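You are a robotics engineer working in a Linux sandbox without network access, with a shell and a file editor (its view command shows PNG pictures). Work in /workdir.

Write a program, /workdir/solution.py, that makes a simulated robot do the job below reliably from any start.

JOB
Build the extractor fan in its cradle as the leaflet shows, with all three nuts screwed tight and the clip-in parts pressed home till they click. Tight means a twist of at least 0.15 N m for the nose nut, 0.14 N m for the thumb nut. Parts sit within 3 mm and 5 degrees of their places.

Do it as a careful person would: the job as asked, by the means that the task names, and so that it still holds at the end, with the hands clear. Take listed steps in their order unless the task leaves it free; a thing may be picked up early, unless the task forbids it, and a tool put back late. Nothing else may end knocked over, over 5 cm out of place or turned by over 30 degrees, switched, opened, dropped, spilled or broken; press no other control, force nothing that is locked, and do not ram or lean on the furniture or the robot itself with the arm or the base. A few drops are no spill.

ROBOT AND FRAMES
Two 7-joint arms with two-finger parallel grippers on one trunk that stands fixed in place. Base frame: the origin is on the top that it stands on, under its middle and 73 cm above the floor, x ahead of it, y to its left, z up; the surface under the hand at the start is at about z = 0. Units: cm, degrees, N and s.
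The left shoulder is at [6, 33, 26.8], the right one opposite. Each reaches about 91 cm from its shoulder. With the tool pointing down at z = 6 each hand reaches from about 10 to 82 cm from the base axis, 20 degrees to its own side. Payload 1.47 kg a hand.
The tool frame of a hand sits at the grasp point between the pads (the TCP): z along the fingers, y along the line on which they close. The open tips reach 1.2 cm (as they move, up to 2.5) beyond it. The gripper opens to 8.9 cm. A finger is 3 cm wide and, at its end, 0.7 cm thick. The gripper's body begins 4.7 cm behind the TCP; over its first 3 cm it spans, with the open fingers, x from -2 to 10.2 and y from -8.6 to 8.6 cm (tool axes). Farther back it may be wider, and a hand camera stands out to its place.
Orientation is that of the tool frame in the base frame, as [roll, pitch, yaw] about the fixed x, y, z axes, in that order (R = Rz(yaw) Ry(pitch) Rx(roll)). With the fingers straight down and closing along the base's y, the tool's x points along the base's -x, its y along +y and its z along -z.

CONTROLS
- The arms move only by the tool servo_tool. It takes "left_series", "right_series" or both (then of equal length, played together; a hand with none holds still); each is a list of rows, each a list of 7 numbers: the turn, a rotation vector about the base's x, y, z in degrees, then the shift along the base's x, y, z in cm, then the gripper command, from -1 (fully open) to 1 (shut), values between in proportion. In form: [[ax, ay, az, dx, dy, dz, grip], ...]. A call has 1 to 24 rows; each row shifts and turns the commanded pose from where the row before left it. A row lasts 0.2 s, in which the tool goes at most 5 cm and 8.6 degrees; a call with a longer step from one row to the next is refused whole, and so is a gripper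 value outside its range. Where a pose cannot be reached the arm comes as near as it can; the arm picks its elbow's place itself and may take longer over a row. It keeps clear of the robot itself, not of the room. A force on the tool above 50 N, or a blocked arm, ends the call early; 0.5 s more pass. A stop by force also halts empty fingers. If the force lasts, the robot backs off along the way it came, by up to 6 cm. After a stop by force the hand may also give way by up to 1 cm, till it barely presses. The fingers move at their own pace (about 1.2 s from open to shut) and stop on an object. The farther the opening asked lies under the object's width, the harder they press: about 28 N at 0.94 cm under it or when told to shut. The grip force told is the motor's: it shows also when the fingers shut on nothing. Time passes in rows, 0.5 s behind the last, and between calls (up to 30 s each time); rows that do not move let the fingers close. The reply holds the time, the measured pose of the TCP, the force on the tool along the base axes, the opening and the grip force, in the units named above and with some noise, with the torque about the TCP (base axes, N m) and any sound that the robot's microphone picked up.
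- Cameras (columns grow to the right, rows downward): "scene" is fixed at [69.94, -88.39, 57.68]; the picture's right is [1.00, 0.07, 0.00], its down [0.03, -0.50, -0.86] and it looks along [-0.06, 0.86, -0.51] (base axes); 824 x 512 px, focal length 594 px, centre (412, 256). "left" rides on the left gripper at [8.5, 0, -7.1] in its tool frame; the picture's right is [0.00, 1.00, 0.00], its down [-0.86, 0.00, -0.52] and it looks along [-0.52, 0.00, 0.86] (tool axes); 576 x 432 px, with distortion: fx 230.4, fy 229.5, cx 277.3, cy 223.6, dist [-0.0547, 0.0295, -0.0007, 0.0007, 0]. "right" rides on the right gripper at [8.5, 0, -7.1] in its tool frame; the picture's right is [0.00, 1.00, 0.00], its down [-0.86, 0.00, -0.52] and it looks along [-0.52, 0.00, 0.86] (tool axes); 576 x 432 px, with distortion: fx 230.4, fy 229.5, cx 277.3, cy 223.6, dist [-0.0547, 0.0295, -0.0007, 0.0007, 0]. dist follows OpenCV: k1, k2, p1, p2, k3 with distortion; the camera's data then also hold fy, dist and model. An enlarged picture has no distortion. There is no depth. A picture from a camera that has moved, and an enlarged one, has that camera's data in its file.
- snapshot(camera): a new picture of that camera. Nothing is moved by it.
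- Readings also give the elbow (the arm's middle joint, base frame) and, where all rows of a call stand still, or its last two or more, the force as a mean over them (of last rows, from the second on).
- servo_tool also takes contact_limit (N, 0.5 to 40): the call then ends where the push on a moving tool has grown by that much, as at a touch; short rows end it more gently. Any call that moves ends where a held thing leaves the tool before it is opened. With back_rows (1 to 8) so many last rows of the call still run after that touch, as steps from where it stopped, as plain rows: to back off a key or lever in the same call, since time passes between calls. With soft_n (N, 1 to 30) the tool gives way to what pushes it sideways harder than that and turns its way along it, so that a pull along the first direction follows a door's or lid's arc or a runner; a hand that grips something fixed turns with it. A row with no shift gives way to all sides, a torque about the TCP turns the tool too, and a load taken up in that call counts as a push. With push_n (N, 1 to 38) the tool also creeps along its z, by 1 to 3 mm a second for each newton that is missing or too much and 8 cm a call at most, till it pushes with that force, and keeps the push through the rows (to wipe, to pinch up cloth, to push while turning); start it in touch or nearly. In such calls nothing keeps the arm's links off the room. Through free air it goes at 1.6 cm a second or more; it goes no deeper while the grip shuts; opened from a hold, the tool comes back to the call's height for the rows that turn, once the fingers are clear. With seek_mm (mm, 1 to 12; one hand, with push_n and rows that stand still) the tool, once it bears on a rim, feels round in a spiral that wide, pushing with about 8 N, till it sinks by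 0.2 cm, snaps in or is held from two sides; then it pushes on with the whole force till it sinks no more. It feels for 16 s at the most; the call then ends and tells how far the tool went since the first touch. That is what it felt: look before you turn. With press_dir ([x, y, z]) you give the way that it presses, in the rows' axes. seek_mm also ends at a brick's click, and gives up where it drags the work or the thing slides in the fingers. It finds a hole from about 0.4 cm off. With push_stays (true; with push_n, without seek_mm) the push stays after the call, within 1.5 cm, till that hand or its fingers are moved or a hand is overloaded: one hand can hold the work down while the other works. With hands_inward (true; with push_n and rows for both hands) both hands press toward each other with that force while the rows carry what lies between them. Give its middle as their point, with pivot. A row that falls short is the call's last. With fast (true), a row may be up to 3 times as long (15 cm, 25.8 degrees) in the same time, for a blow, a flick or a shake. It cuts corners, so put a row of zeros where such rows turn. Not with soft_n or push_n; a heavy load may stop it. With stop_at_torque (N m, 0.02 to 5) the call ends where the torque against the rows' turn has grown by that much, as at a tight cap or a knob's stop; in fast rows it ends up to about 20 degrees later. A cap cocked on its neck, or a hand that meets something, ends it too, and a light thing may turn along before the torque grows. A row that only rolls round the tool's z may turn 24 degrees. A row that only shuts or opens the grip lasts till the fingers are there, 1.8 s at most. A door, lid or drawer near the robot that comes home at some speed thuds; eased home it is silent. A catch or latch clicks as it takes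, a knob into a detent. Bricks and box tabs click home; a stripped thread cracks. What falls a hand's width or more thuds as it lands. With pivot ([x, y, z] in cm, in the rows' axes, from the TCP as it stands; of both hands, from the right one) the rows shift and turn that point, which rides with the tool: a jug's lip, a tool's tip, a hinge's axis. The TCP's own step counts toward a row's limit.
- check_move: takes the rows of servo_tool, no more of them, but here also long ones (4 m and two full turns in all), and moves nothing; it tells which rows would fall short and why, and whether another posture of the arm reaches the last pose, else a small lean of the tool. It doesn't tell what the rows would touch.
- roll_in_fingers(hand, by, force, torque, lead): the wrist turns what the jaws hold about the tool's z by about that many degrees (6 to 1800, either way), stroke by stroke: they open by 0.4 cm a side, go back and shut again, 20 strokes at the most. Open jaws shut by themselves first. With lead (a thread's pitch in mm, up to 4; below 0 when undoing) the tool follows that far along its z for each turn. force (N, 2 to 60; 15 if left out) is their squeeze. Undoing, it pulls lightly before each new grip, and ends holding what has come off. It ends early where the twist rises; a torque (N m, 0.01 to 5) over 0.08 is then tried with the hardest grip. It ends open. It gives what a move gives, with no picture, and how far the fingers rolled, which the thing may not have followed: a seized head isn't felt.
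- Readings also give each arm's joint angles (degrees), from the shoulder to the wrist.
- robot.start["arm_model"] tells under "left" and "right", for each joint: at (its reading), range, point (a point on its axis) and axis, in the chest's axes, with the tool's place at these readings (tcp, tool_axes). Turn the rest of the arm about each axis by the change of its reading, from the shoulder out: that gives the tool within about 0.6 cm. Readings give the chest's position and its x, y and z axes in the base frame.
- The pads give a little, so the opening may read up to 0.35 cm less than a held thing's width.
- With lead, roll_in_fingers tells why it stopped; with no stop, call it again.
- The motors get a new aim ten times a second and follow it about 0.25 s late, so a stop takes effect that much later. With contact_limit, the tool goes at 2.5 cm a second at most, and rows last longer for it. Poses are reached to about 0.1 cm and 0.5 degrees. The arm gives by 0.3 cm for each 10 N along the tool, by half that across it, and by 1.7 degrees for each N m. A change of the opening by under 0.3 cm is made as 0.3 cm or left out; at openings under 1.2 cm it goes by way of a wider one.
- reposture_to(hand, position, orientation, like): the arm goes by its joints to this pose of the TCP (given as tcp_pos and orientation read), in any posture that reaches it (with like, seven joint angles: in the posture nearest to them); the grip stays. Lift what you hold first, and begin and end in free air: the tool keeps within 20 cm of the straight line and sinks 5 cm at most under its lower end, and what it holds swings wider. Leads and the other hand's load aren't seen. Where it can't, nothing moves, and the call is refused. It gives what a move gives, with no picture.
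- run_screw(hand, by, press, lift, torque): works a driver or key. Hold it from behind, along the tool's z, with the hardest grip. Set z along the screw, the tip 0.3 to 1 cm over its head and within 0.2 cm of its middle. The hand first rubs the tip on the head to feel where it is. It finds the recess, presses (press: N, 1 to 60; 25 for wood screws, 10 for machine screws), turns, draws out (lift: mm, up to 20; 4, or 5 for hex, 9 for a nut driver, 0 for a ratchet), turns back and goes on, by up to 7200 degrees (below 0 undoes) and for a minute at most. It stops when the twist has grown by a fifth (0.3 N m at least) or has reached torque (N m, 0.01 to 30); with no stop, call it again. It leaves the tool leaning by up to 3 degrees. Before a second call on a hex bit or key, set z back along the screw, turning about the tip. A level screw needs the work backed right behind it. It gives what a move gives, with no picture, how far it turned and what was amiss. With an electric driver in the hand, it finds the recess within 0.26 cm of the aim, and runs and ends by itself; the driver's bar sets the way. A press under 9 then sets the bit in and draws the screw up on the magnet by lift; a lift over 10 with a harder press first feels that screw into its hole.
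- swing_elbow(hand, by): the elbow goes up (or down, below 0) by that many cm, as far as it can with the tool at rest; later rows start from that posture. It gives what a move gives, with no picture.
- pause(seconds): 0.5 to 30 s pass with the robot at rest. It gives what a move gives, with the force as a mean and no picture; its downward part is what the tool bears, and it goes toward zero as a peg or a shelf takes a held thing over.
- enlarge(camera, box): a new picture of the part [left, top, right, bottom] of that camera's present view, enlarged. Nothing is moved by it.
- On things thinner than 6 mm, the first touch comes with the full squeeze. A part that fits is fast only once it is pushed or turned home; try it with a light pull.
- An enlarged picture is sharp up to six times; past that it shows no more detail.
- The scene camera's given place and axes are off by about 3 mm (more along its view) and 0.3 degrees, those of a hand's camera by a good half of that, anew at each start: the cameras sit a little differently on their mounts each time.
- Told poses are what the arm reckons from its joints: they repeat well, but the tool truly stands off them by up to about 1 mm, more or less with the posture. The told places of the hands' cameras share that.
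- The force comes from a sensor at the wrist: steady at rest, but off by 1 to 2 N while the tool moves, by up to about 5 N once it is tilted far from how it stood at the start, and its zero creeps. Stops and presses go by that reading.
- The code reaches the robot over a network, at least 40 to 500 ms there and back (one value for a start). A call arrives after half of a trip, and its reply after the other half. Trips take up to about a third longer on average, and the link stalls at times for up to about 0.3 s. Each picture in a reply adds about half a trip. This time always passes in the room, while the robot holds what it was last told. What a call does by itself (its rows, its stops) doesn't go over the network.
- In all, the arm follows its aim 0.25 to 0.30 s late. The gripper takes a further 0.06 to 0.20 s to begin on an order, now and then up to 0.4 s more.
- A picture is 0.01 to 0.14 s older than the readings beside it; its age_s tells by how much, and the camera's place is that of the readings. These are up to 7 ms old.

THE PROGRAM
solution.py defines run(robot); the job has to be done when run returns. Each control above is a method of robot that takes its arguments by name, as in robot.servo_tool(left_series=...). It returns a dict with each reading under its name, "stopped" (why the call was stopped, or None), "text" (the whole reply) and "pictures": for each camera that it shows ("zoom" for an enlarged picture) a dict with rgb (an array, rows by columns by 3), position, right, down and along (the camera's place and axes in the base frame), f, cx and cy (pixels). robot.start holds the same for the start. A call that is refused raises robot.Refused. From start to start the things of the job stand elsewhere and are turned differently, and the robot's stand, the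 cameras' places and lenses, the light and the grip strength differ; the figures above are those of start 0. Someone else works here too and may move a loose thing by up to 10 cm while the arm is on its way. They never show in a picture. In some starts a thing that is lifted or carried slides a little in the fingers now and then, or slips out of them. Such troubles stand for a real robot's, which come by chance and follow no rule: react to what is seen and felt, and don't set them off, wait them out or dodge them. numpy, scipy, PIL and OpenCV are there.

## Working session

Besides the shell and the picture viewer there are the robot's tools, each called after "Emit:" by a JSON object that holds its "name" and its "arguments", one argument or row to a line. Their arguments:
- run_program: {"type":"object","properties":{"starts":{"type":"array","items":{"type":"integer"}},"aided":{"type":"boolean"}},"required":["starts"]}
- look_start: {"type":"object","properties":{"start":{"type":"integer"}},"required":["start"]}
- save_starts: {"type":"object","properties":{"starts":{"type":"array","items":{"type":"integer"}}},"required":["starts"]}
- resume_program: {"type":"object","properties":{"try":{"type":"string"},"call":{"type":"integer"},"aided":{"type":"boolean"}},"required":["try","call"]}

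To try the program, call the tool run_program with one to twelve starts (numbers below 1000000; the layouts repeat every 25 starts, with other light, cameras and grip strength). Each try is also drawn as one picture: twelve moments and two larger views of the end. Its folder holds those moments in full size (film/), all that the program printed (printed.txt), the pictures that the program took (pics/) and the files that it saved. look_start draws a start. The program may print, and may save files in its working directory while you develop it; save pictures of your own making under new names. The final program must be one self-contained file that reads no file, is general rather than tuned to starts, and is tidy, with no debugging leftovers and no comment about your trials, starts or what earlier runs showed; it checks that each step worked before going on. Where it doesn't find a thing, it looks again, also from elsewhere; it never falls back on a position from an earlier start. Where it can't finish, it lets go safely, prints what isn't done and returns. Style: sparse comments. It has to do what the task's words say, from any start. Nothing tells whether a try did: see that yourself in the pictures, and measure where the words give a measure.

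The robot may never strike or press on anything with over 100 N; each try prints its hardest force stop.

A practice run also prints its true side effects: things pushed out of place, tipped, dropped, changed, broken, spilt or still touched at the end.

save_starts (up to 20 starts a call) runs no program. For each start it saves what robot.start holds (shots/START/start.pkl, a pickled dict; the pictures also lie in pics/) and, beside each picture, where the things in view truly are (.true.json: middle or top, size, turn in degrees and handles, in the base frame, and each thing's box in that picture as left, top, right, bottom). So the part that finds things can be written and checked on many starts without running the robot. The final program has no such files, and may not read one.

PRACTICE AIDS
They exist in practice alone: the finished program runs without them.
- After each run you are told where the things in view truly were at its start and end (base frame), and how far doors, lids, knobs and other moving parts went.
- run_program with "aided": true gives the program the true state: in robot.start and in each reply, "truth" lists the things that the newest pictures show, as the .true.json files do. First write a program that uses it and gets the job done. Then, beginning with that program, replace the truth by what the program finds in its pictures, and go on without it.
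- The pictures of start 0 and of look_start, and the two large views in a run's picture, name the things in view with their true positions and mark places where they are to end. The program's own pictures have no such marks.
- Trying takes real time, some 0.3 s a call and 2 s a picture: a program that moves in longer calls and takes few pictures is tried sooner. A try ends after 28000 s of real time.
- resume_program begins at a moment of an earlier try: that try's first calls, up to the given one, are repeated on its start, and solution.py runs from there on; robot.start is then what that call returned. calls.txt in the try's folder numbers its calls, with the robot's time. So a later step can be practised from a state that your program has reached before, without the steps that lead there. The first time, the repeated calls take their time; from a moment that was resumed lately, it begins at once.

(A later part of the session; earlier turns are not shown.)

```bash
cd /workdir && cat src/f_job.py src/b_parts.py
```

```text
# ---------------------------------------------------------------- getting about and looking

def square(middle, hx, hy):
    return middle + CORNERS[::2] * [hx, hy, 0]


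class Worker:
    def __init__(self, robot):
        self.link, self.bench = Link(robot), Bench()
        self.arms = [Arm(self.link, side) for side in ('left', 'right')]

    def other(self, arm):
        return self.arms[arm is self.arms[0]]

    def arms_for(self, point):
        return sorted(self.arms, key=lambda arm: length(point - arm.shoulder))

    def hand(self, arm):
        """The hand with what it holds, in the tool's frame."""
        blocks = fingers(arm.gap) + PALM
        return blocks + arm.held.kind.body.at(arm.grasp.hold.inv()) if arm.held else blocks

    def reachable(self, arm, pose, height):
        """The pose raised to a height, and drawn toward the shoulder as far as that needs."""
        inward = unit((arm.shoulder - pose.p) * [1, 1, 0])
        raised = (pose.shifted(max(height - pose.p[2], 0) * Z + k * inward) for k in range(0, 14, 2))
        return next((p for p in raised if arm.solve(p) is not None), None)

    def travel(self, arm, goal):
        """From free air to free air, as low as the way allows."""
        if goal is None or arm.solve(goal) is None:
            raise Trouble(f'the {arm.side} arm does not reach that far')
        obstacles, hand, now = self.bench.obstacles(arm.held), self.hand(arm), arm.pose

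        def room(poses):
            return min(hand.at(pose).clearance(obstacles, 3.0) for pose in poses)

        def line(a, b):
            return [a.nudged(a.step_to(b) * k) for k in np.linspace(0, 1, 8)]
        joints, enough = arm.read('joint angles'), min(2.5, room([now, goal])) * 0.7 - 0.05
        change = np.abs(joints - arm.solve(goal))
        if length(goal.p - now.p) < 15 and change.max() < 35 and change[2] < 12 and room(line(now, goal)) >= enough:
            arrived = arm.move(goal)
        else:
            for height in (0, 12, 16, 20, 24, 28, 33, 38):
                a = now if now.p[2] >= height else self.reachable(arm, now, height) or now.shifted((height - now.p[2]) * Z)
                b = goal if goal.p[2] > height - 0.5 else self.reachable(arm, goal, height) or goal
                first = joints if a is now or arm.solve(a) is None else arm.solve(a)
                if room(arm.forward(q)[0] for q in np.linspace(first, arm.solve(b), 20)) > 2.5:
                    break
            over = self.reachable(arm, goal, goal.p[2] + 5) or goal
            descent = [pose for pose in (over, goal) if pose.p[2] < b.p[2] - 0.1]
            arrived = (a is now or arm.move(a)) and arm.swing(b, arm.solve(b)) and all(map(arm.move, descent))
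        if not arrived or length(arm.pose.p - goal.p) > 1:
            raise Trouble(f'the {arm.side} arm was stopped on its way')

    def park(self, arm):
        rest = Pose([34, 50 * arm.sign, 34], turn(Z, 130 * arm.sign) @ DOWN)
        if length(arm.pose.p - rest.p) > 3:
            self.travel(arm, rest)

    def go(self, arm, goal):
        self.park(self.other(arm))
        self.travel(arm, goal)

    def view_from(self, eye, points, margin):
        target = np.atleast_2d(points).mean(0)
        obstacles = self.bench.obstacles()
        for spin, nearer in product((0, 30, -30, 60, -60), (0, 0.15, 0.3)):
            for arm in self.arms_for(target):
                place = target + turn(Z, spin) @ (eye - target)
                for pose in arm.viewpoints(target, place + nearer * (arm.shoulder - place) * [1, 1, 0]):
                    q = arm.solve(pose)
                    if q is not None and (self.hand(arm).at(pose) + arm.forearm(q)).clearance(obstacles, 3) > 2.5:
                        self.go(arm, pose)
                        return arm.look(points, margin)
        raise Trouble('no place to look from')

    def find_station(self):
        """Finds the housing, and sets each hand's camera and reckoning by it."""
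        bench, views = self.bench, [View(self.link.robot.start['pictures'][arm.side]) for arm in self.arms]
        pose, match = bench.find_housing(views)
        for arm, yaw in product(self.arms, (90, 180)):
            if match < 0.5:
                above = Pose([45, 12 * arm.sign, 36], turn(Z, yaw * arm.sign) @ DOWN)
                arm.swing(above, arm.solve(above))
                pose, match = bench.find_housing([View(self.link.call('snapshot', camera=arm.side)['pictures'][arm.side])])
        if match < 0.5:
            raise Trouble('the housing is not to be seen')
        bench.housing.pose, bench.mat.pose = pose, pose * MAT_UNDER_HOUSING
        found = []
        for arm in self.arms:
            views = []
            for yaw, lean, distance in ((45, 0, 30), (110, 0, 19.5), (160, 15, 30), (270, -10, 30)):
                R = turn(Z, arm.sign * yaw) @ turn(Y, lean) @ DOWN
                eye = pose([-2.5, 0, 0]) - distance * R @ turn(Y, -20) @ Z
                self.go(arm, self.reachable(arm, Pose(eye - R @ arm.mount.p, R), 0))
                views.append(arm.look(pose(square(-2.5 * X, 10.5, 8))))
            seen, arm.skew = fit_camera(pose, views, Blocks())
            if fit(HOUSING.shape, seen, views, [0.08], belief(0.01, 0.01))[1] < 0.6:
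                raise Trouble('the pictures of the housing disagree')
            found.append(seen)
        pose = found[0].nudged(found[0].step_to(found[1]) / 2)
        bench.housing.pose = Pose(pose.p, turn(Z, pose.yaw))
        bench.mat.pose = bench.housing.pose * MAT_UNDER_HOUSING
        for arm, seen in zip(self.arms, found):
            arm.offset = pose.p - seen.p

    def scan(self, middle, turned=0):
        """Two pictures of a patch of the bench, from different sides."""
        ways = [turn(Z, turned) @ [k * 10, k * 4, 0] + 35 * Z for k in (1, -1)]
        return [self.view_from(middle + way, square(middle, 12.5, 17), margin=0) for way in ways]

    def cells(self):
        return [self.bench.mat.pose([x, y, 0]) for x, y in ((-13, -31), (10, -31), (10, 0), (-13, 0), (-13, 31), (10, 31))]


# ---------------------------------------------------------------- the kit, as the leaflet shows it

UPRIGHT, ON_SIDE, ON_END, UPTURNED = EYE, turn(X, 90), turn(Y, 90), turn(X, 180)


class Kind:
    """A part's model. Its origin is the middle of its underside.

    spin: the turn about z that leaves it alike (0: round). handles: (span, axes that the jaws may close along).
    tips: how high over its underside the fingertips are when it is fitted. rests: how it may lie, likeliest first.
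    """

    def __init__(self, name, tone, shape, body, spin, tips=0.0, handles=None, rests=(UPRIGHT, ON_SIDE, UPTURNED)):
        self.name, self.tone, self.shape, self.body = name, tone, shape, body
        self.spin, self.tips, self.rests = spin, tips, rests
        self.round = spin not in (90, 180, 360)
        self.handles = [(Blocks.spanning(s), axes) for s, axes in handles] if handles else [(body[:1], (0, 1, 2))]
        self.middle = np.average(body.mid, 0, body.half.prod(1))
        self.radius = length(body.corners - self.middle).max()


def span(hx, hy, z0, z1, x=0.0, y=0.0):
    return x - hx, x + hx, y - hy, y + hy, z0, z1


def blade(k):
    u, r = np.linspace(-1, 1, 8), np.linspace(1.9, 4.6, 8)
    for u, r in ((u, 4.6 + 0 * u), (0 * r - 1, r), (0 * r + 1, r)):
        a = np.radians(k * 360 / 7 + 17.5 * u - 1.75 * (4.6 - r))
        yield np.c_[r * np.cos(a), r * np.sin(a), 0.85 + 0.63 * u]


def nut(name, tone, r, top):
    shape = Shape(rod(r, 0, 1.55, bevel=0.12), rod(0.6 * r, 1.55, top, edges=False), rod(0.3, 0, 1, cut=True))
    return Kind(name, tone, shape, Blocks.disc(r, 0, top), 0, 0.3, [(span(r, r, 0, 1.55), (0, 1))])


def module(name, tone, hx, hy, top):
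    return Kind(name, tone, Shape(box(hx, hy, 0, top, bevel=0.08)), Blocks.spanning(span(hx, hy, 0, top)), 180, 1.05,
                rests=(ON_SIDE, UPRIGHT, ON_END))


STUDS = [(-6.95, 6.95), (6.95, -6.95)]
NOTCHES = [-5.0, -2.5, 0.0, 2.5, 5.0]
BOARD = -10.59
PLATE_HEIGHT, MAT_HEIGHT = 7.1, 1.2
PITCH, TIGHT = 0.1, 0.25

HOUSING = Kind('housing', 'white', Shape(
    box(10.5, 8, -0.3, 0, x=-2.5, edges=False), rod(5.3, -5.8, 0, edges=False), rod(5, -5.8, 0, cut=True),
    box(1.95, 7.6, 0, 1, x=BOARD, bevel=0.03), box(0.86, 1.56, 0.2, 1, BOARD, -4.6, cut=True),
    box(0.66, 1.86, 0.2, 1, BOARD, 4.4, cut=True), rod(0.95, 0.2, 1, BOARD, cut=True),
    box(2.21, 2.21, -5.5, -3.8, bevel=0.03), box(1.85, 1.85, -5.2, -3.8, cut=True),
    *[rod(0.21, 0, 5.43, x, y, bevel=0.05) for x, y in STUDS], step=0.3,
    wires=[np.linspace([x, -7.4, 0], [x, 7.4, 0], 30) for x in (-13, 8)]
    + [np.linspace([-12.4, y, 0], [7.4, y, 0], 40) for y in (-7.97, 7.97)]),
    Blocks.spanning((5, 8, -8, 8, -0.3, 0), (-13, -8, -8, 8, -0.3, 0), span(1.95, 7.6, 0, 1, BOARD),
                    *[span(0.21, 0.21, 0, 5.43, x, y) for x, y in STUDS])
    + Blocks.spanning((5, 8, -8, 8, -0.3, 0)).around(90, 180, 270)
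    + Blocks.spanning((5, 5.9, -2.4, 2.4, -5.8, 0)).around(*range(0, 360, 45)), 360, rests=(UPRIGHT,))
CRADLE = Blocks.spanning((-13.9, 9, 6.5, 9.1, -5.9, -0.3), (-13.9, 9, 8.1, 9.1, -5.9, 0.05),
                         (-13.9, 9, -9.1, -6.5, -5.9, -0.3), (-13.9, 9, -9.1, -8.1, -5.9, 0.05))
MAT = Kind('mat', 'mat', Shape(box(15.8, 42.5, -1.2, 0), step=0.8), Blocks.spanning(span(15.8, 42.5, -1.2, 0)), 180)
MAT_UNDER_HOUSING = Pose([-2, 0, MAT_HEIGHT - PLATE_HEIGHT])

MOTOR = Kind('motor', 'dark orange', Shape(
    box(1.78, 1.78, 0, 2.8, bevel=0.05), rod(1.55, 2.8, 2.87, bevel=0.03), rod(0.62, 2.87, 3.7, bevel=0.05),
    rod(0.29, 3.7, 7.4, bevel=0.05)),
    Blocks.spanning(span(1.8, 1.8, 0, 2.8), span(0.6, 0.6, 2.8, 3.7), span(0.3, 0.3, 3.7, 7.4)), 90, 1.7,
    [(span(1.8, 1.8, 0, 2.8), (0, 1))], rests=(UPRIGHT, ON_SIDE))
HOOD = Kind('hood', 'dark', Shape(
    box(2.19, 2.19, 0, 2, bevel=0.05), box(1.85, 1.85, 0, 1.6, cut=True), rod(0.8, 1.6, 2, cut=True)),
    Blocks.spanning(span(2.2, 2.2, 0, 2)), 90, 0.4)
IMPELLER = Kind('impeller', 'orange', Shape(
    rod(1.61, 0, 2.8, bevel=0.05), rod(0.33, 0, 2.8, cut=True), wires=[w for k in range(7) for w in blade(k)]),
    Blocks.disc(1.6, 0, 2.8) + Blocks.disc(4.6, 0.1, 1.55), 360 / 7, 1.8,
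    [(span(1.65, 1.65, 1.55, 2.8), (0, 1))], rests=(UPRIGHT,))
NOSE_NUT = nut('nose nut', 'dark', 1.37, 1.9)
THUMB_NUT = nut('thumb nut', 'chrome', 1.02, 1.8)
TIMER = module('timer module', 'blue', 1.8, 0.6, 2.5)
TERMINAL = module('terminal block', 'green', 1.5, 0.8, 2.2)
CAPACITOR = Kind('capacitor', 'yellow', Shape(rod(0.905, 0.12, 2.4), rod(0.785, 0, 2.52)),
                 Blocks.disc(0.9, 0, 2.5), 0, 1.05, [(span(0.9, 0.9, 0, 2.5), (0, 1, 2))], rests=(ON_SIDE, UPRIGHT))
COVER = Kind('wiring cover', 'white', Shape(
    box(2.34, 8, 0, 3.6, bevel=0.03, corner=0.3), box(2, 7.65, 0, 3, cut=True), rod(0.52, 3, 3.6, cut=True), step=0.3),
    Blocks.spanning(span(2.35, 8, 0, 3.6)), 180, 1.2, [(span(2.35, 2, 0, 3.6, y=y), (0, 2)) for y in (0, -5.7, 5.7)],
    rests=(UPRIGHT, ON_END, UPTURNED))
FRAME = Kind('front frame', 'white', Shape(
    box(8.02, 8.02, 0, 4.4, bevel=0.03, corner=0.5), box(6.2, 5.8, 0, 4.4, cut=True),
    *[box(0.49, 6.55, 3.7, 4.4, x, cut=True) for x in NOTCHES], *[rod(0.29, 0, 4.4, x, y, cut=True) for x, y in STUDS],
    step=0.3),
    Blocks.spanning(span(0.9, 8, 0, 4.4, x=7.1), span(8, 1.1, 0, 4.4, y=6.9)).around(0, 180), 180, 1.6,
    [(span(0.9, 2, 0, 4.4, x=s * 7.1), (0,)) for s in (-1, 1)] + [(span(2, 1.1, 0, 4.4, y=s * 6.9), (1,)) for s in (-1, 1)],
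    rests=(UPRIGHT,))
LENS = Kind('pilot lens', 'red', Shape(rod(0.8, 0.45, 1.36), rod(0.51, 1.36, 1.65), rod(0.47, 0, 0.45), step=0.12),
            Blocks.disc(0.8, 0.45, 1.65) + Blocks.spanning(span(0.45, 0.45, 0, 0.45)), 0, 0.6,
            [(span(0.8, 0.8, 0.45, 1.4), (0, 1))])
SLAT = Kind('slat', 'white', Shape(box(0.45, 6.49, 0, 1.59, bevel=0.05), step=0.3),
            Blocks.spanning(span(0.45, 6.5, 0, 1.6)), 180, 0.9, [(span(0.45, 2, 0, 1.6), (0, 2))], rests=(UPRIGHT, ON_END))
KIT = [FRAME, COVER, *[SLAT] * 5, IMPELLER, HOOD, NOSE_NUT, MOTOR, THUMB_NUT, THUMB_NUT, TERMINAL, CAPACITOR, TIMER, LENS]
MARKED, LONG, SQUAT = (TIMER, TERMINAL, CAPACITOR), (SLAT, COVER), (NOSE_NUT, THUMB_NUT, LENS)


class Seat:
    """A part's place in the frame of its base. It meets the base at the height entry over that, and is free at clear."""

    def __init__(self, kind, fix, at, entry, clear=None, yaw=0, base=HOUSING):
        self.kind, self.fix, self.base = kind, fix, base
        self.pose, self.entry, self.clear = Pose(at, turn(Z, yaw)), entry, clear or entry


SEATS = [
    Seat(MOTOR, 'set', (0, 0, -5.2), 1.4, 5.2),
    Seat(HOOD, 'click', (0, 0, -3.8), 1.4, 6.0),
    Seat(IMPELLER, 'set', (0, 0, -1.6), 3.8),
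    Seat(NOSE_NUT, 'screw', (0, 0, 1.2), 1.0),
    Seat(TIMER, 'click', (BOARD, 4.4, 0.2), 0.8, yaw=90),
    Seat(CAPACITOR, 'click', (BOARD, 0, 0.2), 0.8),
    Seat(TERMINAL, 'click', (BOARD, -4.6, 0.2), 0.8, yaw=90),
    Seat(COVER, 'click', (BOARD, 0, 0), 1.0, 2.8),
    Seat(FRAME, 'set', (0, 0, 0), 5.4),
    *[Seat(THUMB_NUT, 'screw', (x, y, 4.4), 1.15) for x, y in STUDS],
    Seat(LENS, 'click', (0, 0, 3.15), 0.45, base=COVER),
    *[Seat(SLAT, 'click', (x, 0, 3.7), 0.7, base=FRAME) for x in NOTCHES],
]
```

```bash
cd /workdir && cat src/i_build.py
```

```text
# ---------------------------------------------------------------- putting together

class Builder(Handler):
    def __init__(self, robot):
        super().__init__(robot)
        self.todo = list(SEATS)

    def sight_base(self, seat, views, pose=None, depth=0.1):
        """Where this hand sees the part that bears the seat."""
        base = self.bench.base(seat)
        seen, match = fit(base.kind.shape, pose or base.pose, views, (0.3, 0.2, 0.12, 0.08, 0.06),
                          belief([0.15, 0.15, depth], [0.15, 0.15, 0.4]), self.bench.bodies(base))
        note('  base', round(match, 2), np.round((seen * seat.pose).p - (base.pose * seat.pose).p, 2), np.round(np.degrees(base.pose.step_to(seen)[3:]), 2))  # dev
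        keep(views[-1], 'base', base.kind, seen, self.bench.bodies(base))  # dev
        return seen if match > 0.35 else pose or base.pose

    def insert(self, arm, seat, turned):
        """Brings the held part past the mouth of its seat, and gives its place as this hand sees it."""
        thing, base, offset = arm.held, self.bench.base(seat), seat.pose * turned

        def tool(height):
            return (seen * offset).shifted(height * Z) * arm.grasp.hold

        def height():
            return arm.pose.p[2] - tool(0).p[2]

        def inside():
            return height() < seat.entry - (0.14 if seat.fix == 'click' else 0.25) or self.link.clicks > clicks

        def close_up():
            points = np.r_[arm.carried(thing.kind.body.corners), (seen * offset)(thing.kind.body.corners)]
            return arm.look(points, 1.0)
        seen, clicks = base.pose, self.link.clicks
        self.go(arm, self.reachable(arm, tool(seat.clear + 1.5), 0) or tool(seat.clear + 0.5))
        view = close_up()
        self.check_hold(arm, view)
        wide = arm.look(base.body.corners)
        seen = self.sight_base(seat, [wide, view])
        if PALM.at(tool(0)).clearance(self.bench.obstacles(thing)) < 0.2 or arm.solve(tool(0)) is None or \
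                fingers(arm.gap).at(tool(0)).clearance(self.bench.bodies(thing)) < -0.15:
            raise Trouble(f'the {thing.kind.name} has slid too far in the jaws')
        arm.move(tool(seat.clear + 0.4), contact_limit=10)
        for attempt in range(5):
            if not arm.move(tool(seat.entry + 0.25), 0.5, contact_limit=6) and height() > seat.entry + 0.5:
                break
            arm.settle(tool(seat.entry + 0.25))
            arm.tare()
            arm.shift(-(seat.entry + 0.5) * Z, 0.15, contact_limit=4)
            note('  lowered', round(height(), 2), 'of', seat.entry, np.round((arm.pose.p - tool(0).p)[:2], 2), np.round(arm.force, 1), arm.read('wrist_torque'))  # dev
            self.check_grip(arm)
            touch = height()
            if not inside() and seat.fix == 'click':
                for force in (5, 11):
                    if not inside():
                        self.push(arm, force)
                    if not inside() and seat.kind in LONG:
                        self.wiggle(arm)
                arm.relax()
                note('  firmer', round(height(), 2), np.round((arm.pose.p - tool(0).p)[:2], 2), np.round(arm.force, 1))  # dev
            if not inside() and attempt:
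                arm.servo([STILL] * 2, push_n=10, seek_mm=1 + attempt)
                note('  sought', round(height(), 2), np.round((arm.pose.p - tool(0).p)[:2], 2), self.link.reply['stopped'])  # dev
            if inside():
                return seen * offset
            arm.shift(0.3 * Z)
            note('  lifted', round(height(), 2), np.round(arm.force, 1))  # dev
            if seat.fix == 'screw' and arm.force[2] < -2.5:
                # The thread has it already.
                arm.shift(-0.3 * Z)
                return seen * offset
            # A touch above the rim means that the part hangs lower in the jaws than believed.
            arm.grasp.hold = arm.grasp.hold.shifted(np.clip(touch - seat.entry, 0, 0.3) * Z)
            view = close_up()
            self.check_hold(arm, view)
            seen = self.sight_base(seat, [view], seen, 0.01)
        arm.move(tool(seat.clear + 1.5))
        if seat.fix == 'screw' and thing.last_seen is not None:
            # A nut looks much the same from both ends, and this one may have landed upside down.
            arm.grasp.hold = flipped(thing.kind, arm.carried).inv() * arm.pose
        raise Trouble(f'the {thing.kind.name} does not go in')

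    def push(self, arm, most):
        """From a touch, pushes down in stages till a click or this force. The arm gives sideways, which is made good."""
        start, inward, clicks = arm.pose.p, unit((arm.shoulder - arm.pose.p) * [1, 1, 0]), self.link.clicks
        for _ in range(10):
            depth, slant = min(0.5, (most - arm.force[2]) / 16), np.clip(0.1 + arm.force[2] / 25, 0.1, 0.35)
            if depth < 0.1 or self.link.clicks > clicks:
                break
            arm.shift(depth * (slant * inward - Z) + (start - arm.pose.p + arm.force / 45) * [1, 1, 0], 0.15)
            note('   pushed', most, np.round(arm.pose.p, 2), np.round(arm.force, 1), arm.read('wrist_torque'))  # dev

    def wiggle(self, arm):
        """Works a long part to and fro under load, so that an end on the rim drops in."""
        moves = (np.r_[0, 0, 0, 0.15 * arm.pose.R[:, 0]], np.r_[0.6 * Z, 0, 0, 0])
        arm.servo([k * move for move in moves for k in (1, 1, 0, -1, -1, -1, -1, 0, 1, 1)])
        note('   wiggled', np.round(arm.pose.p, 2), np.round(arm.force, 1), arm.read('wrist_torque'))  # dev

    def press(self, arm, thing, along):
        """Presses a part home with the fingertips, that far along its y from its middle."""
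        gap = 2.0 if thing.kind is HOOD else 0.0
        spot = thing.middle + along * thing.pose.R[:, 1]
        tool = Pose([*spot[:2], thing.body.corners[:, 2].max() + tip_reach(gap)], arm.pose.R)
        arm.set_gap(gap)
        arm.move(tool.shifted(1.5 * Z), contact_limit=10)
        arm.tare()
        arm.move(tool.shifted(-0.3 * Z), 0.2, contact_limit=4)
        note('  pressing', np.round(arm.pose.p - tool.p, 2))  # dev
        self.push(arm, 46)
        arm.relax()
        note('  relaxed', np.round(arm.pose.p, 2), np.round(arm.force, 1))  # dev
        arm.withdraw(tool.shifted(6 * Z))

    def screw(self, arm, place):
        """Runs a nut down in long strokes, then tightens it with the hardest grip."""
        height, lowest = arm.pose.p[2] - 0.05, (place * arm.grasp.hold).p[2]
        arm.shift(-0.1 * Z)
        for _ in range(22):
            rows = int((arm.sign * arm.read('joint angles')[6] + 120) // 20)
            free = arm.servo([[0, 0, -20, 0, 0, -PITCH / 18]] * rows, stop_at_torque=0.1)
            note('  stroke', rows, np.round(arm.carried.p - place.p, 2), arm.read('ft_force'), arm.read('wrist_torque'))  # dev
            self.check_grip(arm)
            if free:
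                height = max(height - rows * PITCH / 18, lowest - 0.05)
            else:
                reply = self.link.call('roll_in_fingers', hand=arm.side, by=180, force=15, torque=TIGHT, lead=10 * PITCH)
                note('  roll', np.round(arm.carried.p - place.p, 2), reply['stopped'])  # dev
                if 'torque asked' in (reply['stopped'] or ''):
                    return
            arm.set_gap(arm.grasp.width + 0.8)
            arm.servo([[0, 0, 24, 0, 0, 0]] * int((120 - arm.sign * arm.read('joint angles')[6]) // 24))
            arm.settle(Pose([*place.p[:2], height], turn(Z, Pose(R=arm.pose.R @ DOWN).yaw) @ DOWN))
            arm.set_gap(0)
        raise Trouble(f'the {arm.held.kind.name} does not get tight')

    def sight(self, arm, thing):
        """A fitted part's pose as a new picture shows it, and how well that matches."""
        view, others = arm.look(thing.body.corners, 1.0), self.bench.bodies(thing)
        starts = [thing.pose.nudged(np.r_[0, 0, 0, lean * arm.pose.R[:, 0]]) for lean in np.radians([0, 5, -5])]
        pose, match = best(fit(thing.kind.shape, start, [view], (0.3, 0.2, 0.12, 0.08), belief([0.07, 0.07, 0.15], [6, 6, 3]),
                               others, thing.pose) for start in starts)
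        note('  verify', round(match, 2), np.round(pose.p - thing.pose.p, 2), np.round(np.degrees(thing.pose.step_to(pose)[3:]) @ arm.pose.R, 1), true_state(self.link.reply, thing))  # dev
        keep(view, 'verify', thing.kind, pose, others)  # dev
        return pose, match

    def verify(self, arm, thing, proud):
        """Checks that the part stands at its place, no more than that much too high."""
        pose, match = self.sight(arm, thing)
        error = pose.p - thing.pose.p
        if match < 0.45:
            thing.forget()
        elif length(error[:2]) > 0.3 or error[2] > proud:
            thing.pose = pose
        else:
            return
        raise Trouble(f'the {thing.kind.name} does not sit in its place')

    def leans(self, arm, thing):
        pose, match = self.sight(arm, thing)
        return match > 0.5 and abs(np.degrees(turn_between(thing.pose.R, pose.R) @ arm.pose.R[:, 0])) > 3

    def regrip(self, arm, thing):
        """Shuts the jaws on a part in its seat once more, which sets it upright."""
        tool = thing.pose * arm.grasp.hold
        arm.set_gap(arm.grasp.width + 0.8)
        arm.move(tool.shifted(4 * Z))
        arm.tare()
        if not arm.move(tool, 0.5, contact_limit=5) and arm.pose.p[2] > tool.p[2] + 0.4:
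            arm.withdraw(tool.shifted(6 * Z))
            return False
        arm.set_gap(0)
        arm.held = thing
        return True

    def clip(self, arm, seat, place, clicks):
        """Pushes a part home in the jaws, then with the fingertips, till it has clicked and stands upright."""
        def clicked():
            return self.link.clicks > clicks
        thing = arm.held
        for attempt in range(3):
            if attempt and not clicked():
                arm.shift(0.35 * Z)
                arm.shift(-Z, 0.15, contact_limit=4)
            for force in (12, 26):
                if not clicked():
                    self.push(arm, force)
                if not clicked() and seat.kind in LONG and force < 20:
                    self.wiggle(arm)
            # Opened under load, the jaws would lunge and drag the part along.
            arm.relax()
            note('  relaxed', np.round(arm.pose.p, 2), np.round(arm.force, 1))  # dev
            self.let_go(arm, 0.25).pose = place
            for along in (0, 4, -4) if seat.kind in LONG else (0, 0):
                if not clicked():
                    self.verify(arm, thing, seat.entry)
                    self.press(arm, thing, along)
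            if clicked() and not self.leans(arm, thing) or attempt == 2 or not self.regrip(arm, thing):
                break
        if not clicked():
            raise Trouble(f'the {thing.kind.name} has not clicked')

    def fasten(self, arm, seat, turned):
        thing, clicks = arm.held, self.link.clicks
        place = self.insert(arm, seat, turned)
        if seat.fix == 'click':
            self.clip(arm, seat, place, clicks)
        else:
            if seat.fix == 'screw':
                self.screw(arm, place)
            else:
                arm.move((place * arm.grasp.hold).shifted(-0.7 * Z), 0.15, contact_limit=8)
            self.let_go(arm, 0.25).pose = place
            self.verify(arm, thing, 0.25)
        thing.loose = False

    def mount(self, seat):
        for _ in range(10):
            things = [t for t in self.bench.things if t.kind is seat.kind and t.loose and t.pose]
            if not things:
                raise Trouble(f'the {seat.kind.name} is not to be seen')
            goal = (self.bench.base(seat).pose * seat.pose).p
            thing = min(things, key=lambda t: (length(t.middle - goal) > 4, t.pose.tilt // 10,
                                               t.middle[0] * (-1 if seat.pose.p[0] > 6 else 1)))
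            self.inspect(thing)
            move = self.planner.next_move(thing, seat)
            if not move:
                thing.forget()
                raise Trouble(f'no hand gets at the {seat.kind.name}')
            part, arm, grasp, place = move
            note(f"t={self.link.reply['time_s']:.0f}", part.kind.name, arm.side, 'slack', grasp.slack, 'lean', round(angle((part.pose * grasp.hold).R[:, 2], -Z)), '->', show(place) if isinstance(place, Pose) else place)  # dev
            if place is not None:
                self.shift_part(*move)
                continue
            turned = self.planner.seatings(arm, thing, seat, grasp)[0]
            if self.pick(arm, thing, grasp):
                return self.fasten(arm, seat, turned)
        raise Trouble(f'the {seat.kind.name} cannot be brought to its seat')

    def empty_hands(self):
        for arm in self.arms:
            if arm.held:
                arm.set_gap(0)
                if arm.holds:
                    self.put_down_anyhow(arm)
                else:
                    self.let_go(arm, 0.6).forget()

    def build(self):
        if not self.planner:
            self.find_station()
            self.planner = Planner(self.bench, self.arms)
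            self.survey()
        while self.todo:
            checkpoint(self)  # dev
            seat = self.todo[0]
            for attempt in range(6):
                try:
                    self.empty_hands()
                    self.find_missing()
                    if seat.kind is COVER:
                        self.clear_surroundings()
                    self.mount(seat)
                    break
                except Trouble as trouble:
                    note('TROUBLE', trouble)  # dev
                    if attempt == 5:
                        raise
            self.todo.pop(0)

    def clear_surroundings(self):
        """Moves aside what the fan would shield from the hands once it is taller."""
        for thing in self.bench.things:
            if thing.loose and thing.pose and thing.kind not in (COVER, FRAME) and self.planner.hemmed_in(thing):
                if move := self.planner.aside(thing, self.planner.taken):
                    self.shift_part(*move)

    def finish(self):
        for _ in range(3):
            try:
                self.empty_hands()
                return [self.park(arm) for arm in self.arms]
            except Trouble as trouble:
                print(f'While letting go: {trouble}.')


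def run(robot):
    builder = Builder(robot)
    builder = resumed(builder)  # dev
    try:
        builder.build()
    except Trouble as trouble:
        print(f'Stopped: {trouble}. Not fitted:', ', '.join(seat.kind.name for seat in builder.todo))
    finally:
        builder.finish()
```

```bash
cd /workdir && cat src/h_hand.py && cat src/z_dev.txt
```

```text
# ---------------------------------------------------------------- finding, taking and putting down

class Handler(Worker):
    def __init__(self, robot):
        super().__init__(robot)
        self.planner = None

    def side_views(self, middle, radius, way):
        for yaw in (20, 200):
            eye = middle + (1 + radius / 10) * (16 * Z + 12 * turn(Z, yaw) @ way)
            yield self.view_from(eye, middle + CORNERS * radius * [1, 1, 0.5], margin=1)

    def locate(self, views, on_fan=False):
        """Checks the loose parts that these pictures cover, and looks in them for those that are missing."""
        bench = self.bench
        loose = [thing for thing in bench.things if thing.loose]
        for thing in loose:
            if thing.pose and (near := nearest(views, thing.middle)):
                if bench.refit(thing, thing.pose, near)[1] < 0.45:
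                    thing.forget()
        for thing in loose:
            if not thing.pose:
                pose, score = bench.search(thing, views, on_fan)
                if 0.3 < score < 0.62:
                    close = list(self.side_views(pose(thing.kind.middle), thing.kind.radius + 2, Y))
                    pose, score = bench.search(thing, close, on_fan)
                thing.pose = pose if score > 0.55 else None
                note('found', thing.kind.name, 'on fan' * on_fan, round(score, 2), pose and show(pose))  # dev

    def survey(self, turned=0):
        views = [view for cell in self.cells() for view in self.scan(cell, turned)]
        if not turned:
            self.bench.find_clutter(views)
            for arm in self.arms:
                arm.mind(self.bench.clutter)
        self.locate(views)

    def find_missing(self):
        """Looks where missing parts were last seen, then on the fan and all over the bench, and from other sides."""
        def missing():
            return [thing for thing in self.bench.things if not thing.pose]
        for thing in missing():
            if thing.last_seen is not None and not thing.pose:
                self.locate(self.scan(thing.last_seen * [1, 1, 0] + MAT_HEIGHT * Z, 60))
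        for turned in (0, 90):
            if any(thing.last_seen is not None for thing in missing()):
                self.locate(list(self.side_views(self.bench.housing.pose([-2.5, 0, 2]), 9, turn(Z, turned) @ [0, 0.6, 0])), True)
            if missing():
                self.survey(turned)

    def confirm(self, thing, views):
        """Brings a loose part's pose up to date from new pictures; tells whether it lay as believed."""
        pose, match = self.bench.refit(thing, thing.pose, views)
        note('  confirm', thing.kind.name, round(match, 2), round(self.bench.credible(thing, pose, views), 2), show(pose), np.round(thing.pose.step_to(pose)[:3], 2))  # dev
        if match * self.bench.credible(thing, pose, views) ** 0.5 < (0.66 if thing.kind in (FRAME, *LONG) else 0.45):
            thing.forget()
            raise Trouble(f'the {thing.kind.name} is not where it was')
        if thing.views and not thing.flat:
            both, better = self.bench.refit(thing, thing.pose, thing.views + views, (0.2, 0.12, 0.08))
            pose = both if better > 0.6 else pose
        if thing.kind in (HOOD, COVER, LENS) and not thing.top_known:
            other, better = self.bench.refit(thing, flipped(thing.kind, pose), views)
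            note('  flipped', round(better, 2))  # dev
            pose = other if better > match + (0.1 if thing.last_seen is None else 0.03) else pose
            thing.top_known = abs(better - match) > 0.1
        same = length(pose(thing.kind.middle) - thing.middle) < 0.5 and angle(pose.R[2], thing.pose.R[2]) < 8
        thing.pose = pose
        if thing.kind in MARKED:
            end = sum(marked_end(thing.kind, pose, view, self.bench.bodies(thing)) for view in views)
            note('  top', end)  # dev
            if end < 0:
                thing.pose = flipped(thing.kind, pose)
            thing.top_known |= end != 0
            return same and end >= 0
        if thing.kind is SLAT and pose.R[2, 2] < -0.1:
            thing.pose = flipped(SLAT, pose)
        return same

    def inspect(self, thing):
        """A closer look at a part that leans, or whose top is not yet known."""
        axis, views = thing.pose.R[:, 2], []
        if thing.flat and (thing.top_known or thing.kind not in MARKED) or thing.views:
            return
        way = unit(axis * [1, 1, 0]) if abs(axis[2]) < 0.7 else Y
        for view in self.side_views(thing.middle, thing.kind.radius, way):
            views.append(view)
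        self.confirm(thing, views)
        thing.views = views

    def check_grip(self, arm):
        if not arm.holds:
            raise Trouble(f'the {arm.held.kind.name} is not between the jaws')

    def take(self, arm, thing, grasp):
        """From just behind the grasp pose: closes in, shuts the jaws, and notes how the part then sits in them."""
        tool = thing.pose * grasp.hold
        arm.move(tool.shifted(-2.5 * tool.R[:, 2]), contact_limit=8)
        if not arm.move(tool, 0.5, contact_limit=5):
            if length(arm.pose.p - tool.p) > 0.35:
                arm.shift(-4 * tool.R[:, 2])
                thing.forget()
                raise Trouble(f'the jaws met something on their way to the {thing.kind.name}')
            arm.shift(0.1 * Z)
        elif length(arm.pose.p - tool.p) > 0.12:
            arm.move(tool, contact_limit=5)
        arm.set_gap(0)
        hold, y = thing.pose.inv() * arm.pose, grasp.hold.R[:, 1]
        hold = hold.nudged(np.r_[y * (y @ (grasp.hold.p - hold.p)), np.cross(hold.R[:, 1], y)])
        arm.held, arm.grasp, thing.views = thing, Grasp(hold, grasp.width, grasp.slack), []
        note('  took', thing.kind.name, arm.side, round(arm.gap, 2), round(grasp.width, 2))  # dev
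        self.check_grip(arm)

    def pick(self, arm, thing, grasp):
        arm.set_gap(grasp.opening)
        self.go(arm, self.planner.hover(arm, thing.pose * grasp.hold))
        if not self.confirm(thing, [arm.look(thing.body.corners, 1.0)]):
            return False
        self.take(arm, thing, grasp)
        hand, others = self.hand(arm), self.bench.bodies(thing)
        way = max((Z, -arm.pose.R[:, 2]), key=lambda way: min(
            hand.at(arm.pose.shifted(k * way)).clearance(others, 0.1) for k in (1, 2.5, 4)))
        arm.shift(4 * way, 1.0, contact_limit=12)
        self.check_grip(arm)
        return True

    def check_hold(self, arm, view):
        """Fits the held part in a picture of its own hand: as it was taken, or as having slid down in the jaws."""
        self.check_grip(arm)
        thing, tool = arm.held, arm.pose
        shape, believed, axes = thing.kind.shape, tool * arm.grasp.hold.inv(), tool.R.T
        lever = tool([0, 0, 1.8]) - believed.p
        pose, match = fit(shape, slide(shape, believed, [view], 0.25, plane=axes[:2] * [[1], [0.6]]), [view], (0.15, 0.1, 0.06),
                          belief([0.01 if thing.kind is SLAT else 0.15, 0.1, 0.01], [0.5, 0.5, 0.7], tool.R, lever), anchor=believed)
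        slid = []
        for spin in np.outer([0, -0.15, 0.15, -0.35, 0.35] if match < 0.6 else [0], axes[1]):
            start = believed.nudged(np.r_[np.cross(lever, spin) - 0.5 * Z, spin])
            slid.append(fit(shape, slide(shape, start, [view], 0.9, plane=np.array([0.15 * axes[1], Z])), [view], (0.3, 0.2, 0.15, 0.1, 0.06),
                            belief([0.02, 0.1, 0.5], [1.5, 5, 1], tool.R, lever)))
        other, better = best(slid)
        step = believed.step_to(other)
        note('  hold', round(match, 2), held_step(believed, pose, tool), '| slid', round(better, 2), held_step(believed, other, tool))  # dev
        if better > match + 0.08 and (abs(step[2]) > 0.25 or np.degrees(length(step[3:])) * thing.kind.radius > 8):
            pose, match = other, better
        keep(view, 'hold', thing.kind, pose)  # dev
        if match > 0.35:
            arm.grasp.hold = pose.inv() * tool
        thing.pose = arm.carried

    def let_go(self, arm, slack):
        thing = arm.held
        thing.pose = arm.carried
        arm.set_gap(arm.grasp.width + 2 * slack)
        arm.held = None
        arm.withdraw(self.planner.hover(arm, arm.pose) or arm.pose.shifted(-4 * arm.pose.R[:, 2]))
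        return thing

    def put_down(self, arm, place):
        thing, planned = arm.held, place * arm.grasp.hold
        self.go(arm, self.reachable(arm, planned, planned.p[2] + 3) or planned)
        self.check_hold(arm, arm.look(arm.carried(thing.kind.body.corners)))
        tool = place * arm.grasp.hold
        if arm.solve(tool) is None or PALM.at(tool).clearance(self.bench.obstacles(thing)) < 0.2:
            tool = planned
        if not arm.move(tool.shifted(0.6 * Z), contact_limit=5) and arm.pose.p[2] > tool.p[2] + 1:
            self.planner.taken += thing.kind.body.at(place)
            arm.shift(5 * Z)
            raise Trouble('the spot is not bare')
        arm.move(tool.shifted(-0.6 * Z), 0.15, contact_limit=3)
        note('  down', np.round(arm.pose.p - tool.p, 2))  # dev
        if length(arm.pose.p - tool.p) > 1.5:
            raise Trouble(f'the {thing.kind.name} has not come down on the mat')
        self.let_go(arm, 0.6)
        thing.pose = self.bench.levelled(thing.kind, thing.pose, 35) or thing.pose
        self.confirm(thing, [arm.look(thing.body.corners, 1.0)])

    def put_down_anyhow(self, arm):
        thing = arm.held
        thing.pose = arm.carried
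        for side in (Z, rest_side(thing.kind, thing.pose.R[2])):
            for place in self.planner.places(arm, thing, arm.grasp, side):
                return self.put_down(arm, place)
        upright = turn(Z, 150 * arm.sign) @ DOWN @ arm.grasp.hold.R.T
        return self.put_down(arm, self.bench.lowered(thing.kind, centred(thing.kind, next(self.planner.spots(thing)), upright)))

    def shift_part(self, thing, arm, grasp, place):
        if self.pick(arm, thing, grasp):
            self.put_down(arm, place)


# ---- dev hooks
import pickle, time, sys, os, json
np.set_printoptions(precision=2, suppress=True, linewidth=170)
CFG = json.load(open('/workdir/dev/cfg.json')) if os.path.exists('/workdir/dev/cfg.json') else {}
def show(p): return f"{np.round(p.p,2)} {np.round(Rotation.from_matrix(p.R).as_euler('xyz',degrees=True),1)}"
LOG = open('log.txt', 'w'); CALLS = [0]; KEPT = [0]
def note(*a, level=1):
    if level <= 1: print(*a, file=LOG, flush=True)
def note_call(name, arguments, reply, heard):
    CALLS[0] += 1
    s = reply.get('stopped')
    if s and name != 'enlarge' and 'as much as was asked' not in s and 'amount asked' not in s: note('    stopped:', name, s[:130])
    if heard: note('   ', heard)
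def held_step(a, b, tool):
    g = a.local(tool([0, 0, 1.8]))
    return f"{np.round((b(g)-a(g))@tool.R,2)} {np.round(np.degrees(turn_between(a.R,b.R))@tool.R,1)}"
def keep(view, what, kind, pose, others=Blocks()):
    im = view.image.astype(np.uint8)[:, :, ::-1].copy()
    P, N, d, _, w = view.edges(kind.shape, pose, 0.08, others)
    for p, ww in zip(view.project(P), w):
        cv2.circle(im, (int(round(p[0]*16)), int(round(p[1]*16))), 20, (0, 255, 0) if ww > 0.4 else (0, 0, 255), -1, cv2.LINE_AA, 4)
    KEPT[0] += 1; cv2.imwrite(f'k{KEPT[0]:03d}_{what}_{kind.name.split()[-1]}.jpg', im, [1, 80])
    LOG.write(f'  [k{KEPT[0]}]\n') if CFG.get('marks') else 0
def pack(v): return dict(rgb=v.image.astype(np.uint8), position=v.cam.p, right=v.cam.R[:,0], down=v.cam.R[:,1], along=v.cam.R[:,2], f=v.f[0], fy=v.f[1], cx=v.centre[0]+.5, cy=v.centre[1]+.5, hand=(v.hand.mid, v.hand.half, v.hand.axes))
def checkpoint(b):
    P = lambda p: p and (p.p, p.R)
    B = lambda k: (k.mid, k.half, k.axes)
    start = b.link.robot.start
    state = dict(n=SEATS.index(b.todo[0]), calls=CALLS[0], housing=P(b.bench.housing.pose), clutter=B(b.bench.clutter),
                 things=[(P(t.pose), t.loose, t.top_known) for t in b.bench.things],
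                 arms=[(a.offset, P(a.skew), a.command) for a in b.arms],
                 start=FIRST[0] or {k: v for k, v in start.items()})
    pickle.dump(state, open(f"ck{state['n']:02d}.pkl", 'wb'))
    note(f"== step {state['n']} {b.todo[0].kind.name} call {CALLS[0]} t={b.link.reply['time_s']:.0f}")
    if state['n'] >= CFG.get('stop', 99): raise Trouble('dev stop')
FIRST = [None]
_Builder = Builder
def Builder(robot):
    return _Builder(robot) if robot.start['time_s'] < 1 else robot
def resumed(b):
    if isinstance(b, _Builder):
        if 'only' in CFG: b.todo = [SEATS[i] for i in CFG['only']]
        return b
    robot = b; state = pickle.load(open(CFG['resume'], 'rb'))
    class Proxy:
        start = state['start']
        def __getattr__(self, k): return getattr(robot, k)
    b = _Builder(Proxy()); FIRST[0] = state['start']; CALLS[0] = state['calls']
    b.link.reply = {**state['start'], **robot.start}
    b.link.call('pause', seconds=0.5)
    b.bench.housing.pose = Pose(*state['housing']); b.bench.mat.pose = b.bench.housing.pose * MAT_UNDER_HOUSING
    b.bench.clutter = Blocks(*state['clutter'])
    for t, (p, loose, top) in zip(b.bench.things, state['things']): t.pose, t.loose, t.top_known = p and Pose(*p), loose, top
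    for a, (o, s, c) in zip(b.arms, state['arms']): a.offset, a.skew, a.command = o, Pose(*s), c
    for a in b.arms: a.mind(b.bench.clutter)
    b.planner = Planner(b.bench, b.arms); b.todo = [SEATS[i] for i in CFG.get('only', range(len(SEATS))) if i >= state['n']]
    return b
def true_state(reply, thing):
    T = [t for t in reply.get('truth') or [] if length(np.array(t['centre']) - thing.middle) < 2.5 and thing.kind.name.split()[-1] in t['name']]
    return ' '.join(f"TRUE {t['centre']} yaw {t['yaw']} tilt {t['tilt']}" for t in sorted(T, key=lambda t: length(np.array(t['centre']) - thing.middle))[:1])
```

```bash
cd /workdir && cat src/g_plan.py && cat dev/x1.txt
```

```text
# ---------------------------------------------------------------- grasps and places

class Grasp:
    """hold: the tool's pose in the part's frame. slack: how far each jaw stands off the part before and after."""

    def __init__(self, hold, width, slack=0.5):
        self.hold, self.width, self.slack = hold, width, slack

    @property
    def opening(self):
        return self.width + 2 * self.slack


def grasp_at(tip, y, z, width):
    return Grasp(Pose(tip - z * tip_reach(width), np.c_[np.cross(y, z), y, z]), width)


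def closings(kind, up):
    """The handles, each with a nearly level direction for the jaws and its width that way."""
    for handle, axes in kind.handles:
        ways = [sign * EYE[i] for i in axes for sign in (1, -1)]
        if kind.round:
            level = unit(np.cross(up + 1e-6 * X, Z))
            ways = [way for way in ways if way[2]] + [turn(Z, a) @ level for a in range(0, 360, 20)]
        yield from ((handle, way, 2 * handle.half[0] @ way ** 2) for way in ways if abs(way @ up) < 0.5)


def fitting_grasps(kind):
    narrowest = min(width for _, _, width in closings(kind, Z))
    return [grasp_at(handle.mid[0] * [1, 1, 0] + kind.tips * Z, y, -Z, width)
            for handle, y, width in closings(kind, Z) if width < narrowest + 1 and (kind is FRAME or not handle.mid[0, 1])]


@lru_cache(None)
def moving_grasps(kind, up, new_up):
    """Grasps that take a part lying with one side up and can put it down with another side up, the best first."""
    ups, found = unit(np.array([up, new_up])), []
    floors = (kind.body.corners @ ups.T).min(0) + 0.17
    for handle, y, width in closings(kind, ups[0]):
        a = X if abs(y[2]) > 0.5 else Z
        b = np.cross(y, a)
        ha, hb = handle.half[0] @ a ** 2, 0.4 if kind.round and a is Z else handle.half[0] @ b ** 2
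        u, v = np.mgrid[-0.9:0.91:0.2, -0.9:0.91:0.2].reshape(2, -1, 1)
        face = handle.mid[0] + u * ha * a + v * hb * b
        for tilt in range(-55, 56, 5):
            z = turn(y, tilt) @ unit((ups[0] @ y) * y - ups[0])
            x = np.cross(y, z)
            if (ups @ x).min() < -0.6 or (ups @ z).max() > -0.55 or abs(ups[1] @ y) > 0.3:
                continue
            edge = np.abs(ups @ x) * 1.55 + np.abs(ups @ y) * (width / 2 + 1.2)
            for shift, back in product((0, -0.5, 0.5, -1, 1, -1.5, 1.5, -1.9, 1.9), (0, 0.3, 0.7)):
                start = handle.mid[0] + shift * x
                depth = min(((ups @ start - edge - floors) / -(ups @ z)).min(), ((face - start) @ z).max(), 1.2) - back
                pad = (np.abs((face - start) @ x) < 1.5) & ((face - start) @ z < depth)
                area = pad.mean() * 4 * ha * hb
                grasp = grasp_at(start + depth * z, y, z, width)
                if area > min(0.5, 2 * ha * hb) and (kind.radius < 4 or PALM.at(grasp.hold).clearance(kind.body) > 0.05):
                    lean = sum(angle(z, -way) for way in ups) + 15 * max(0, -(ups @ x).min())
                    found.append((lean + 40 / min(area, 4) + 12 * abs(shift) + 10 * back + 3 * width, grasp))
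    return [grasp for _, grasp in sorted(found, key=lambda f: f[0])]


def skew_grasps(kind, up):
    """Grasps across a small part's corners. The jaws turn it square as they shut."""
    corners = kind.body.corners - kind.middle
    for tilt, shift, yaw in product((0, 15, -15), (0, 0.6, -0.6), range(0, 360, 15)):
        y = turn(up, yaw) @ unit(np.cross(up, X + Y + Z))
        z, width = turn(y, tilt) @ -up, np.ptp(corners @ y)
        tip = kind.middle + ((corners @ up).min() + 0.3 + abs(tilt) / 36) * up + shift * np.cross(y, z)
        if width < 6.5 and kind not in LONG + SQUAT:
            yield grasp_at(tip, y, z, width)


def rest_side(kind, up):
    """The side that is up when the part has settled from this lean."""
    if kind.round and abs(up[2]) < 0.7:
        return unit(up * [1, 1, 0])
    return np.where(np.abs(up) == np.abs(up).max(), np.sign(up), 0)


def key(v):
    return tuple(np.round(v, 2) + 0.0)


def some(options):
    """The first few, and then a sample of the rest."""
    return chain(islice(options, 4), islice(options, 0, 64, 8))


class Planner:
    def __init__(self, bench, arms):
        self.bench, self.arms = bench, arms
        self.margin = 0.2
        self.taken = Blocks.spanning((-13, 8, -8, 8, 0, 5.3), *[span(1, 1, 0, 6.3, x, y) for x, y in STUDS]).at(bench.housing.pose)

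    def scene(self, *without):
        return self.bench.obstacles(*without) + self.bench.bodies(*without).grown(self.margin)

    def hover(self, arm, tool):
        """A pose behind this one, from which the part can be looked at and approached."""
        poses = (tool.shifted(-back * tool.R[:, 2]) for back in (7, 5, 3.5))
        return next((pose for pose in poses if arm.solve(pose) is not None), None)

    def workable(self, arm, kind, pose, grasp, scene, slacks=(0.6, 0.3)):
        """The grasp with as much slack as there is room for, or None where the arm cannot hold the part so."""
        tool = pose * grasp.hold
        if length(tool([0, 0, -24.5]) - arm.shoulder) > 73 or PALM.at(tool).clearance(scene) < 0.5:
            return None
        for slack in slacks:
            jaws = fingers(grasp.width + 2 * slack)
            if (jaws + fingers(grasp.width)).at(tool).clearance(scene) > 0.05 and \
                    (jaws + PALM).at(grasp.hold).clearance(kind.body) > 0.05:
                q = arm.solve(tool)
                if q is not None and self.hover(arm, tool) and arm.forearm(q).clearance(scene) > 1:
                    return Grasp(grasp.hold, grasp.width, slack)
                return None
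        return None

    def seatings(self, arm, thing, seat, grasp):
        """The turns about its axis at which this arm can put the part on its seat, the handiest first."""
        scene, place, found = self.bench.obstacles(thing), self.bench.base(seat).pose * seat.pose, []
        for yaw in range(0, 360, 30 if seat.kind.round else seat.kind.spin):
            turned = Pose(R=turn(Z, yaw))
            if self.workable(arm, seat.kind, place * turned, grasp, scene, [0.25]):
                found.append((abs(arm.solve(place * turned * grasp.hold)[6]), turned))
        return [turned for _, turned in sorted(found, key=lambda f: f[0])]

    def picks(self, kind, pose, grasps, scene):
        arms = sorted(self.arms, key=lambda arm: length(pose.p - arm.shoulder))
        for slack, grasp, arm in product((0.6, 0.3), grasps, arms):
            if roomy := self.workable(arm, kind, pose, grasp, scene, [slack]):
                yield arm, roomy

    def onward(self, thing, pose, seat, scene):
        """Picks that bring the part nearer its seat, each with the side that is up after it; None for the seat itself."""
        kind, up = thing.kind, pose.R[2]
        if up[2] > 0.997:
            for arm, grasp in self.picks(kind, pose, fitting_grasps(kind), scene):
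                if self.seatings(arm, thing, seat, grasp):
                    yield arm, grasp, None
        else:
            # A long part on its side is too long to be taken by its ends, so it is stood on one of them first.
            sides = [Y, -Y, X, -X] if up[2] < -0.5 else [Y, -Y] if kind in LONG and abs(up[0]) > 0.7 else [Z]
            # A finger is too wide to turn a squat part all the way, so that is put down leaning and settles by itself.
            for lean, side in product((0, 15, 24) if kind in SQUAT else (0,), sides):
                side = turn(unit(np.cross(side, up)), min(lean, angle(side, up))) @ side
                grasps = moving_grasps(kind, key(up), key(side))[:150]
                yield from ((arm, grasp, side) for arm, grasp in self.picks(kind, pose, grasps, scene))

    def spots(self, thing):
        """Bare places on the mat, the roomy and near ones first."""
        bench, size = self.bench, 2.5 if thing.kind in (MOTOR, *LONG) else thing.kind.radius
        grid = bench.mat.pose(np.mgrid[-14:14.1:1.0, -40:40.1:1.0, 0:1].reshape(3, -1).T)
        others = bench.bodies(thing) + self.taken
        room = np.minimum(others.distance(grid).min(1), others.distance(grid + 5.8 * Z).min(1)) - size
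        room[length(grid - next((t.middle for t in bench.things if t.kind is FRAME and t.pose), 0)) < 9] = -9
        cost = 0.12 * length(grid - thing.middle) + 0.15 * np.abs(grid[:, 0] - 48) - np.minimum(room, 7)
        cost[(room < 0.5 - 0.3 * size) | (bench.off_mat(grid).max(1) > -min(size + 1.5, 8.5))] = np.inf
        for _ in range(25):
            i = cost.argmin()
            if cost[i] == np.inf:
                return
            yield grid[i]
            cost[length(grid - grid[i]) < 5] = np.inf

    def places(self, arm, thing, grasp, side):
        """Poses on the mat, with that side up, at which this arm can put the part down."""
        kind, scene = thing.kind, self.scene(thing) + self.taken
        bodies = self.bench.bodies(thing) + self.taken
        level = turn(unit(np.cross(side + 1e-6 * X, Z)), angle(side, Z))
        now = Pose(R=thing.pose.R @ level.T).yaw
        for spot in self.spots(thing):
            for yaw in sorted(range(-180, 180, 30), key=abs):
                pose = self.bench.lowered(kind, centred(kind, spot, turn(Z, now + yaw) @ level))
                body = kind.body.at(pose)
                if self.bench.off_mat(body.corners).max() < -0.3 and body.clearance(bodies) > 1 and \
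                        self.workable(arm, kind, pose, grasp, scene, [0.6]):
                    yield pose

    def relocations(self, thing, scene):
        up = thing.pose.R[2]
        side = rest_side(thing.kind, up)
        for grasps in (moving_grasps(thing.kind, key(up), key(side)), list(skew_grasps(thing.kind, up))):
            yield from ((arm, grasp, side) for arm, grasp in self.picks(thing.kind, thing.pose, grasps, scene))

    def hemmed_in(self, thing):
        """Whether the finished fan would keep the hands from this part."""
        return thing.body.clearance(self.taken, 12) < 12 and not any(self.relocations(thing, self.scene(thing) + self.taken))

    def aside(self, thing, away_from):
        for arm, grasp, side in islice(self.relocations(thing, self.scene(thing)), 4):
            for place in self.places(arm, thing, grasp, side):
                if thing.kind.body.at(place).clearance(away_from, 9) > 7:
                    return thing, arm, grasp, place
        return None

    def advance(self, thing, pose, seat, scene):
        """(arm, grasp, place) for a move from this pose to the seat, or to a place from which the part gets on."""
        for arm, grasp, side in some(self.onward(thing, pose, seat, scene)):
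            if side is None:
                return arm, grasp, None
            for place in islice(self.places(arm, thing, grasp, side), 40):
                if any(self.onward(thing, self.bench.levelled(thing.kind, place, 35) or place, seat, scene)):
                    return arm, grasp, place
        return None

    def next_move(self, thing, seat):
        """(part, arm, grasp, place); a place of None is the seat. The part may be a neighbour that is in the way."""
        for self.margin in (0.25, 0.05):
            scene = self.scene(thing)
            if move := self.advance(thing, thing.pose, seat, scene):
                return thing, *move
            for arm, grasp, side in some(self.relocations(thing, scene)):
                for place in islice(self.places(arm, thing, grasp, side), 60):
                    if self.advance(thing, place, seat, scene):
                        return thing, arm, grasp, place
            gaps = {t: t.body.clearance(thing.body, 6) for t in self.bench.things if t.loose and t.pose and t is not thing}
            near = sorted((t for t in gaps if gaps[t] < 6), key=gaps.get)
            for group in [[t] for t in near[:3]] + [near]:
                if any(self.relocations(thing, self.scene(thing, *group))):
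                    for other in group:
                        if move := self.aside(other, thing.body):
                            return move
        return None
def run(robot):
    b = resumed(robot); arm = b.arms[1]
    print(arm.read('joint angles'), show(arm.pose), arm.solve(arm.pose), arm.read('elbow'), arm.read('ft_force'))
    robot.snapshot(camera='scene')
```

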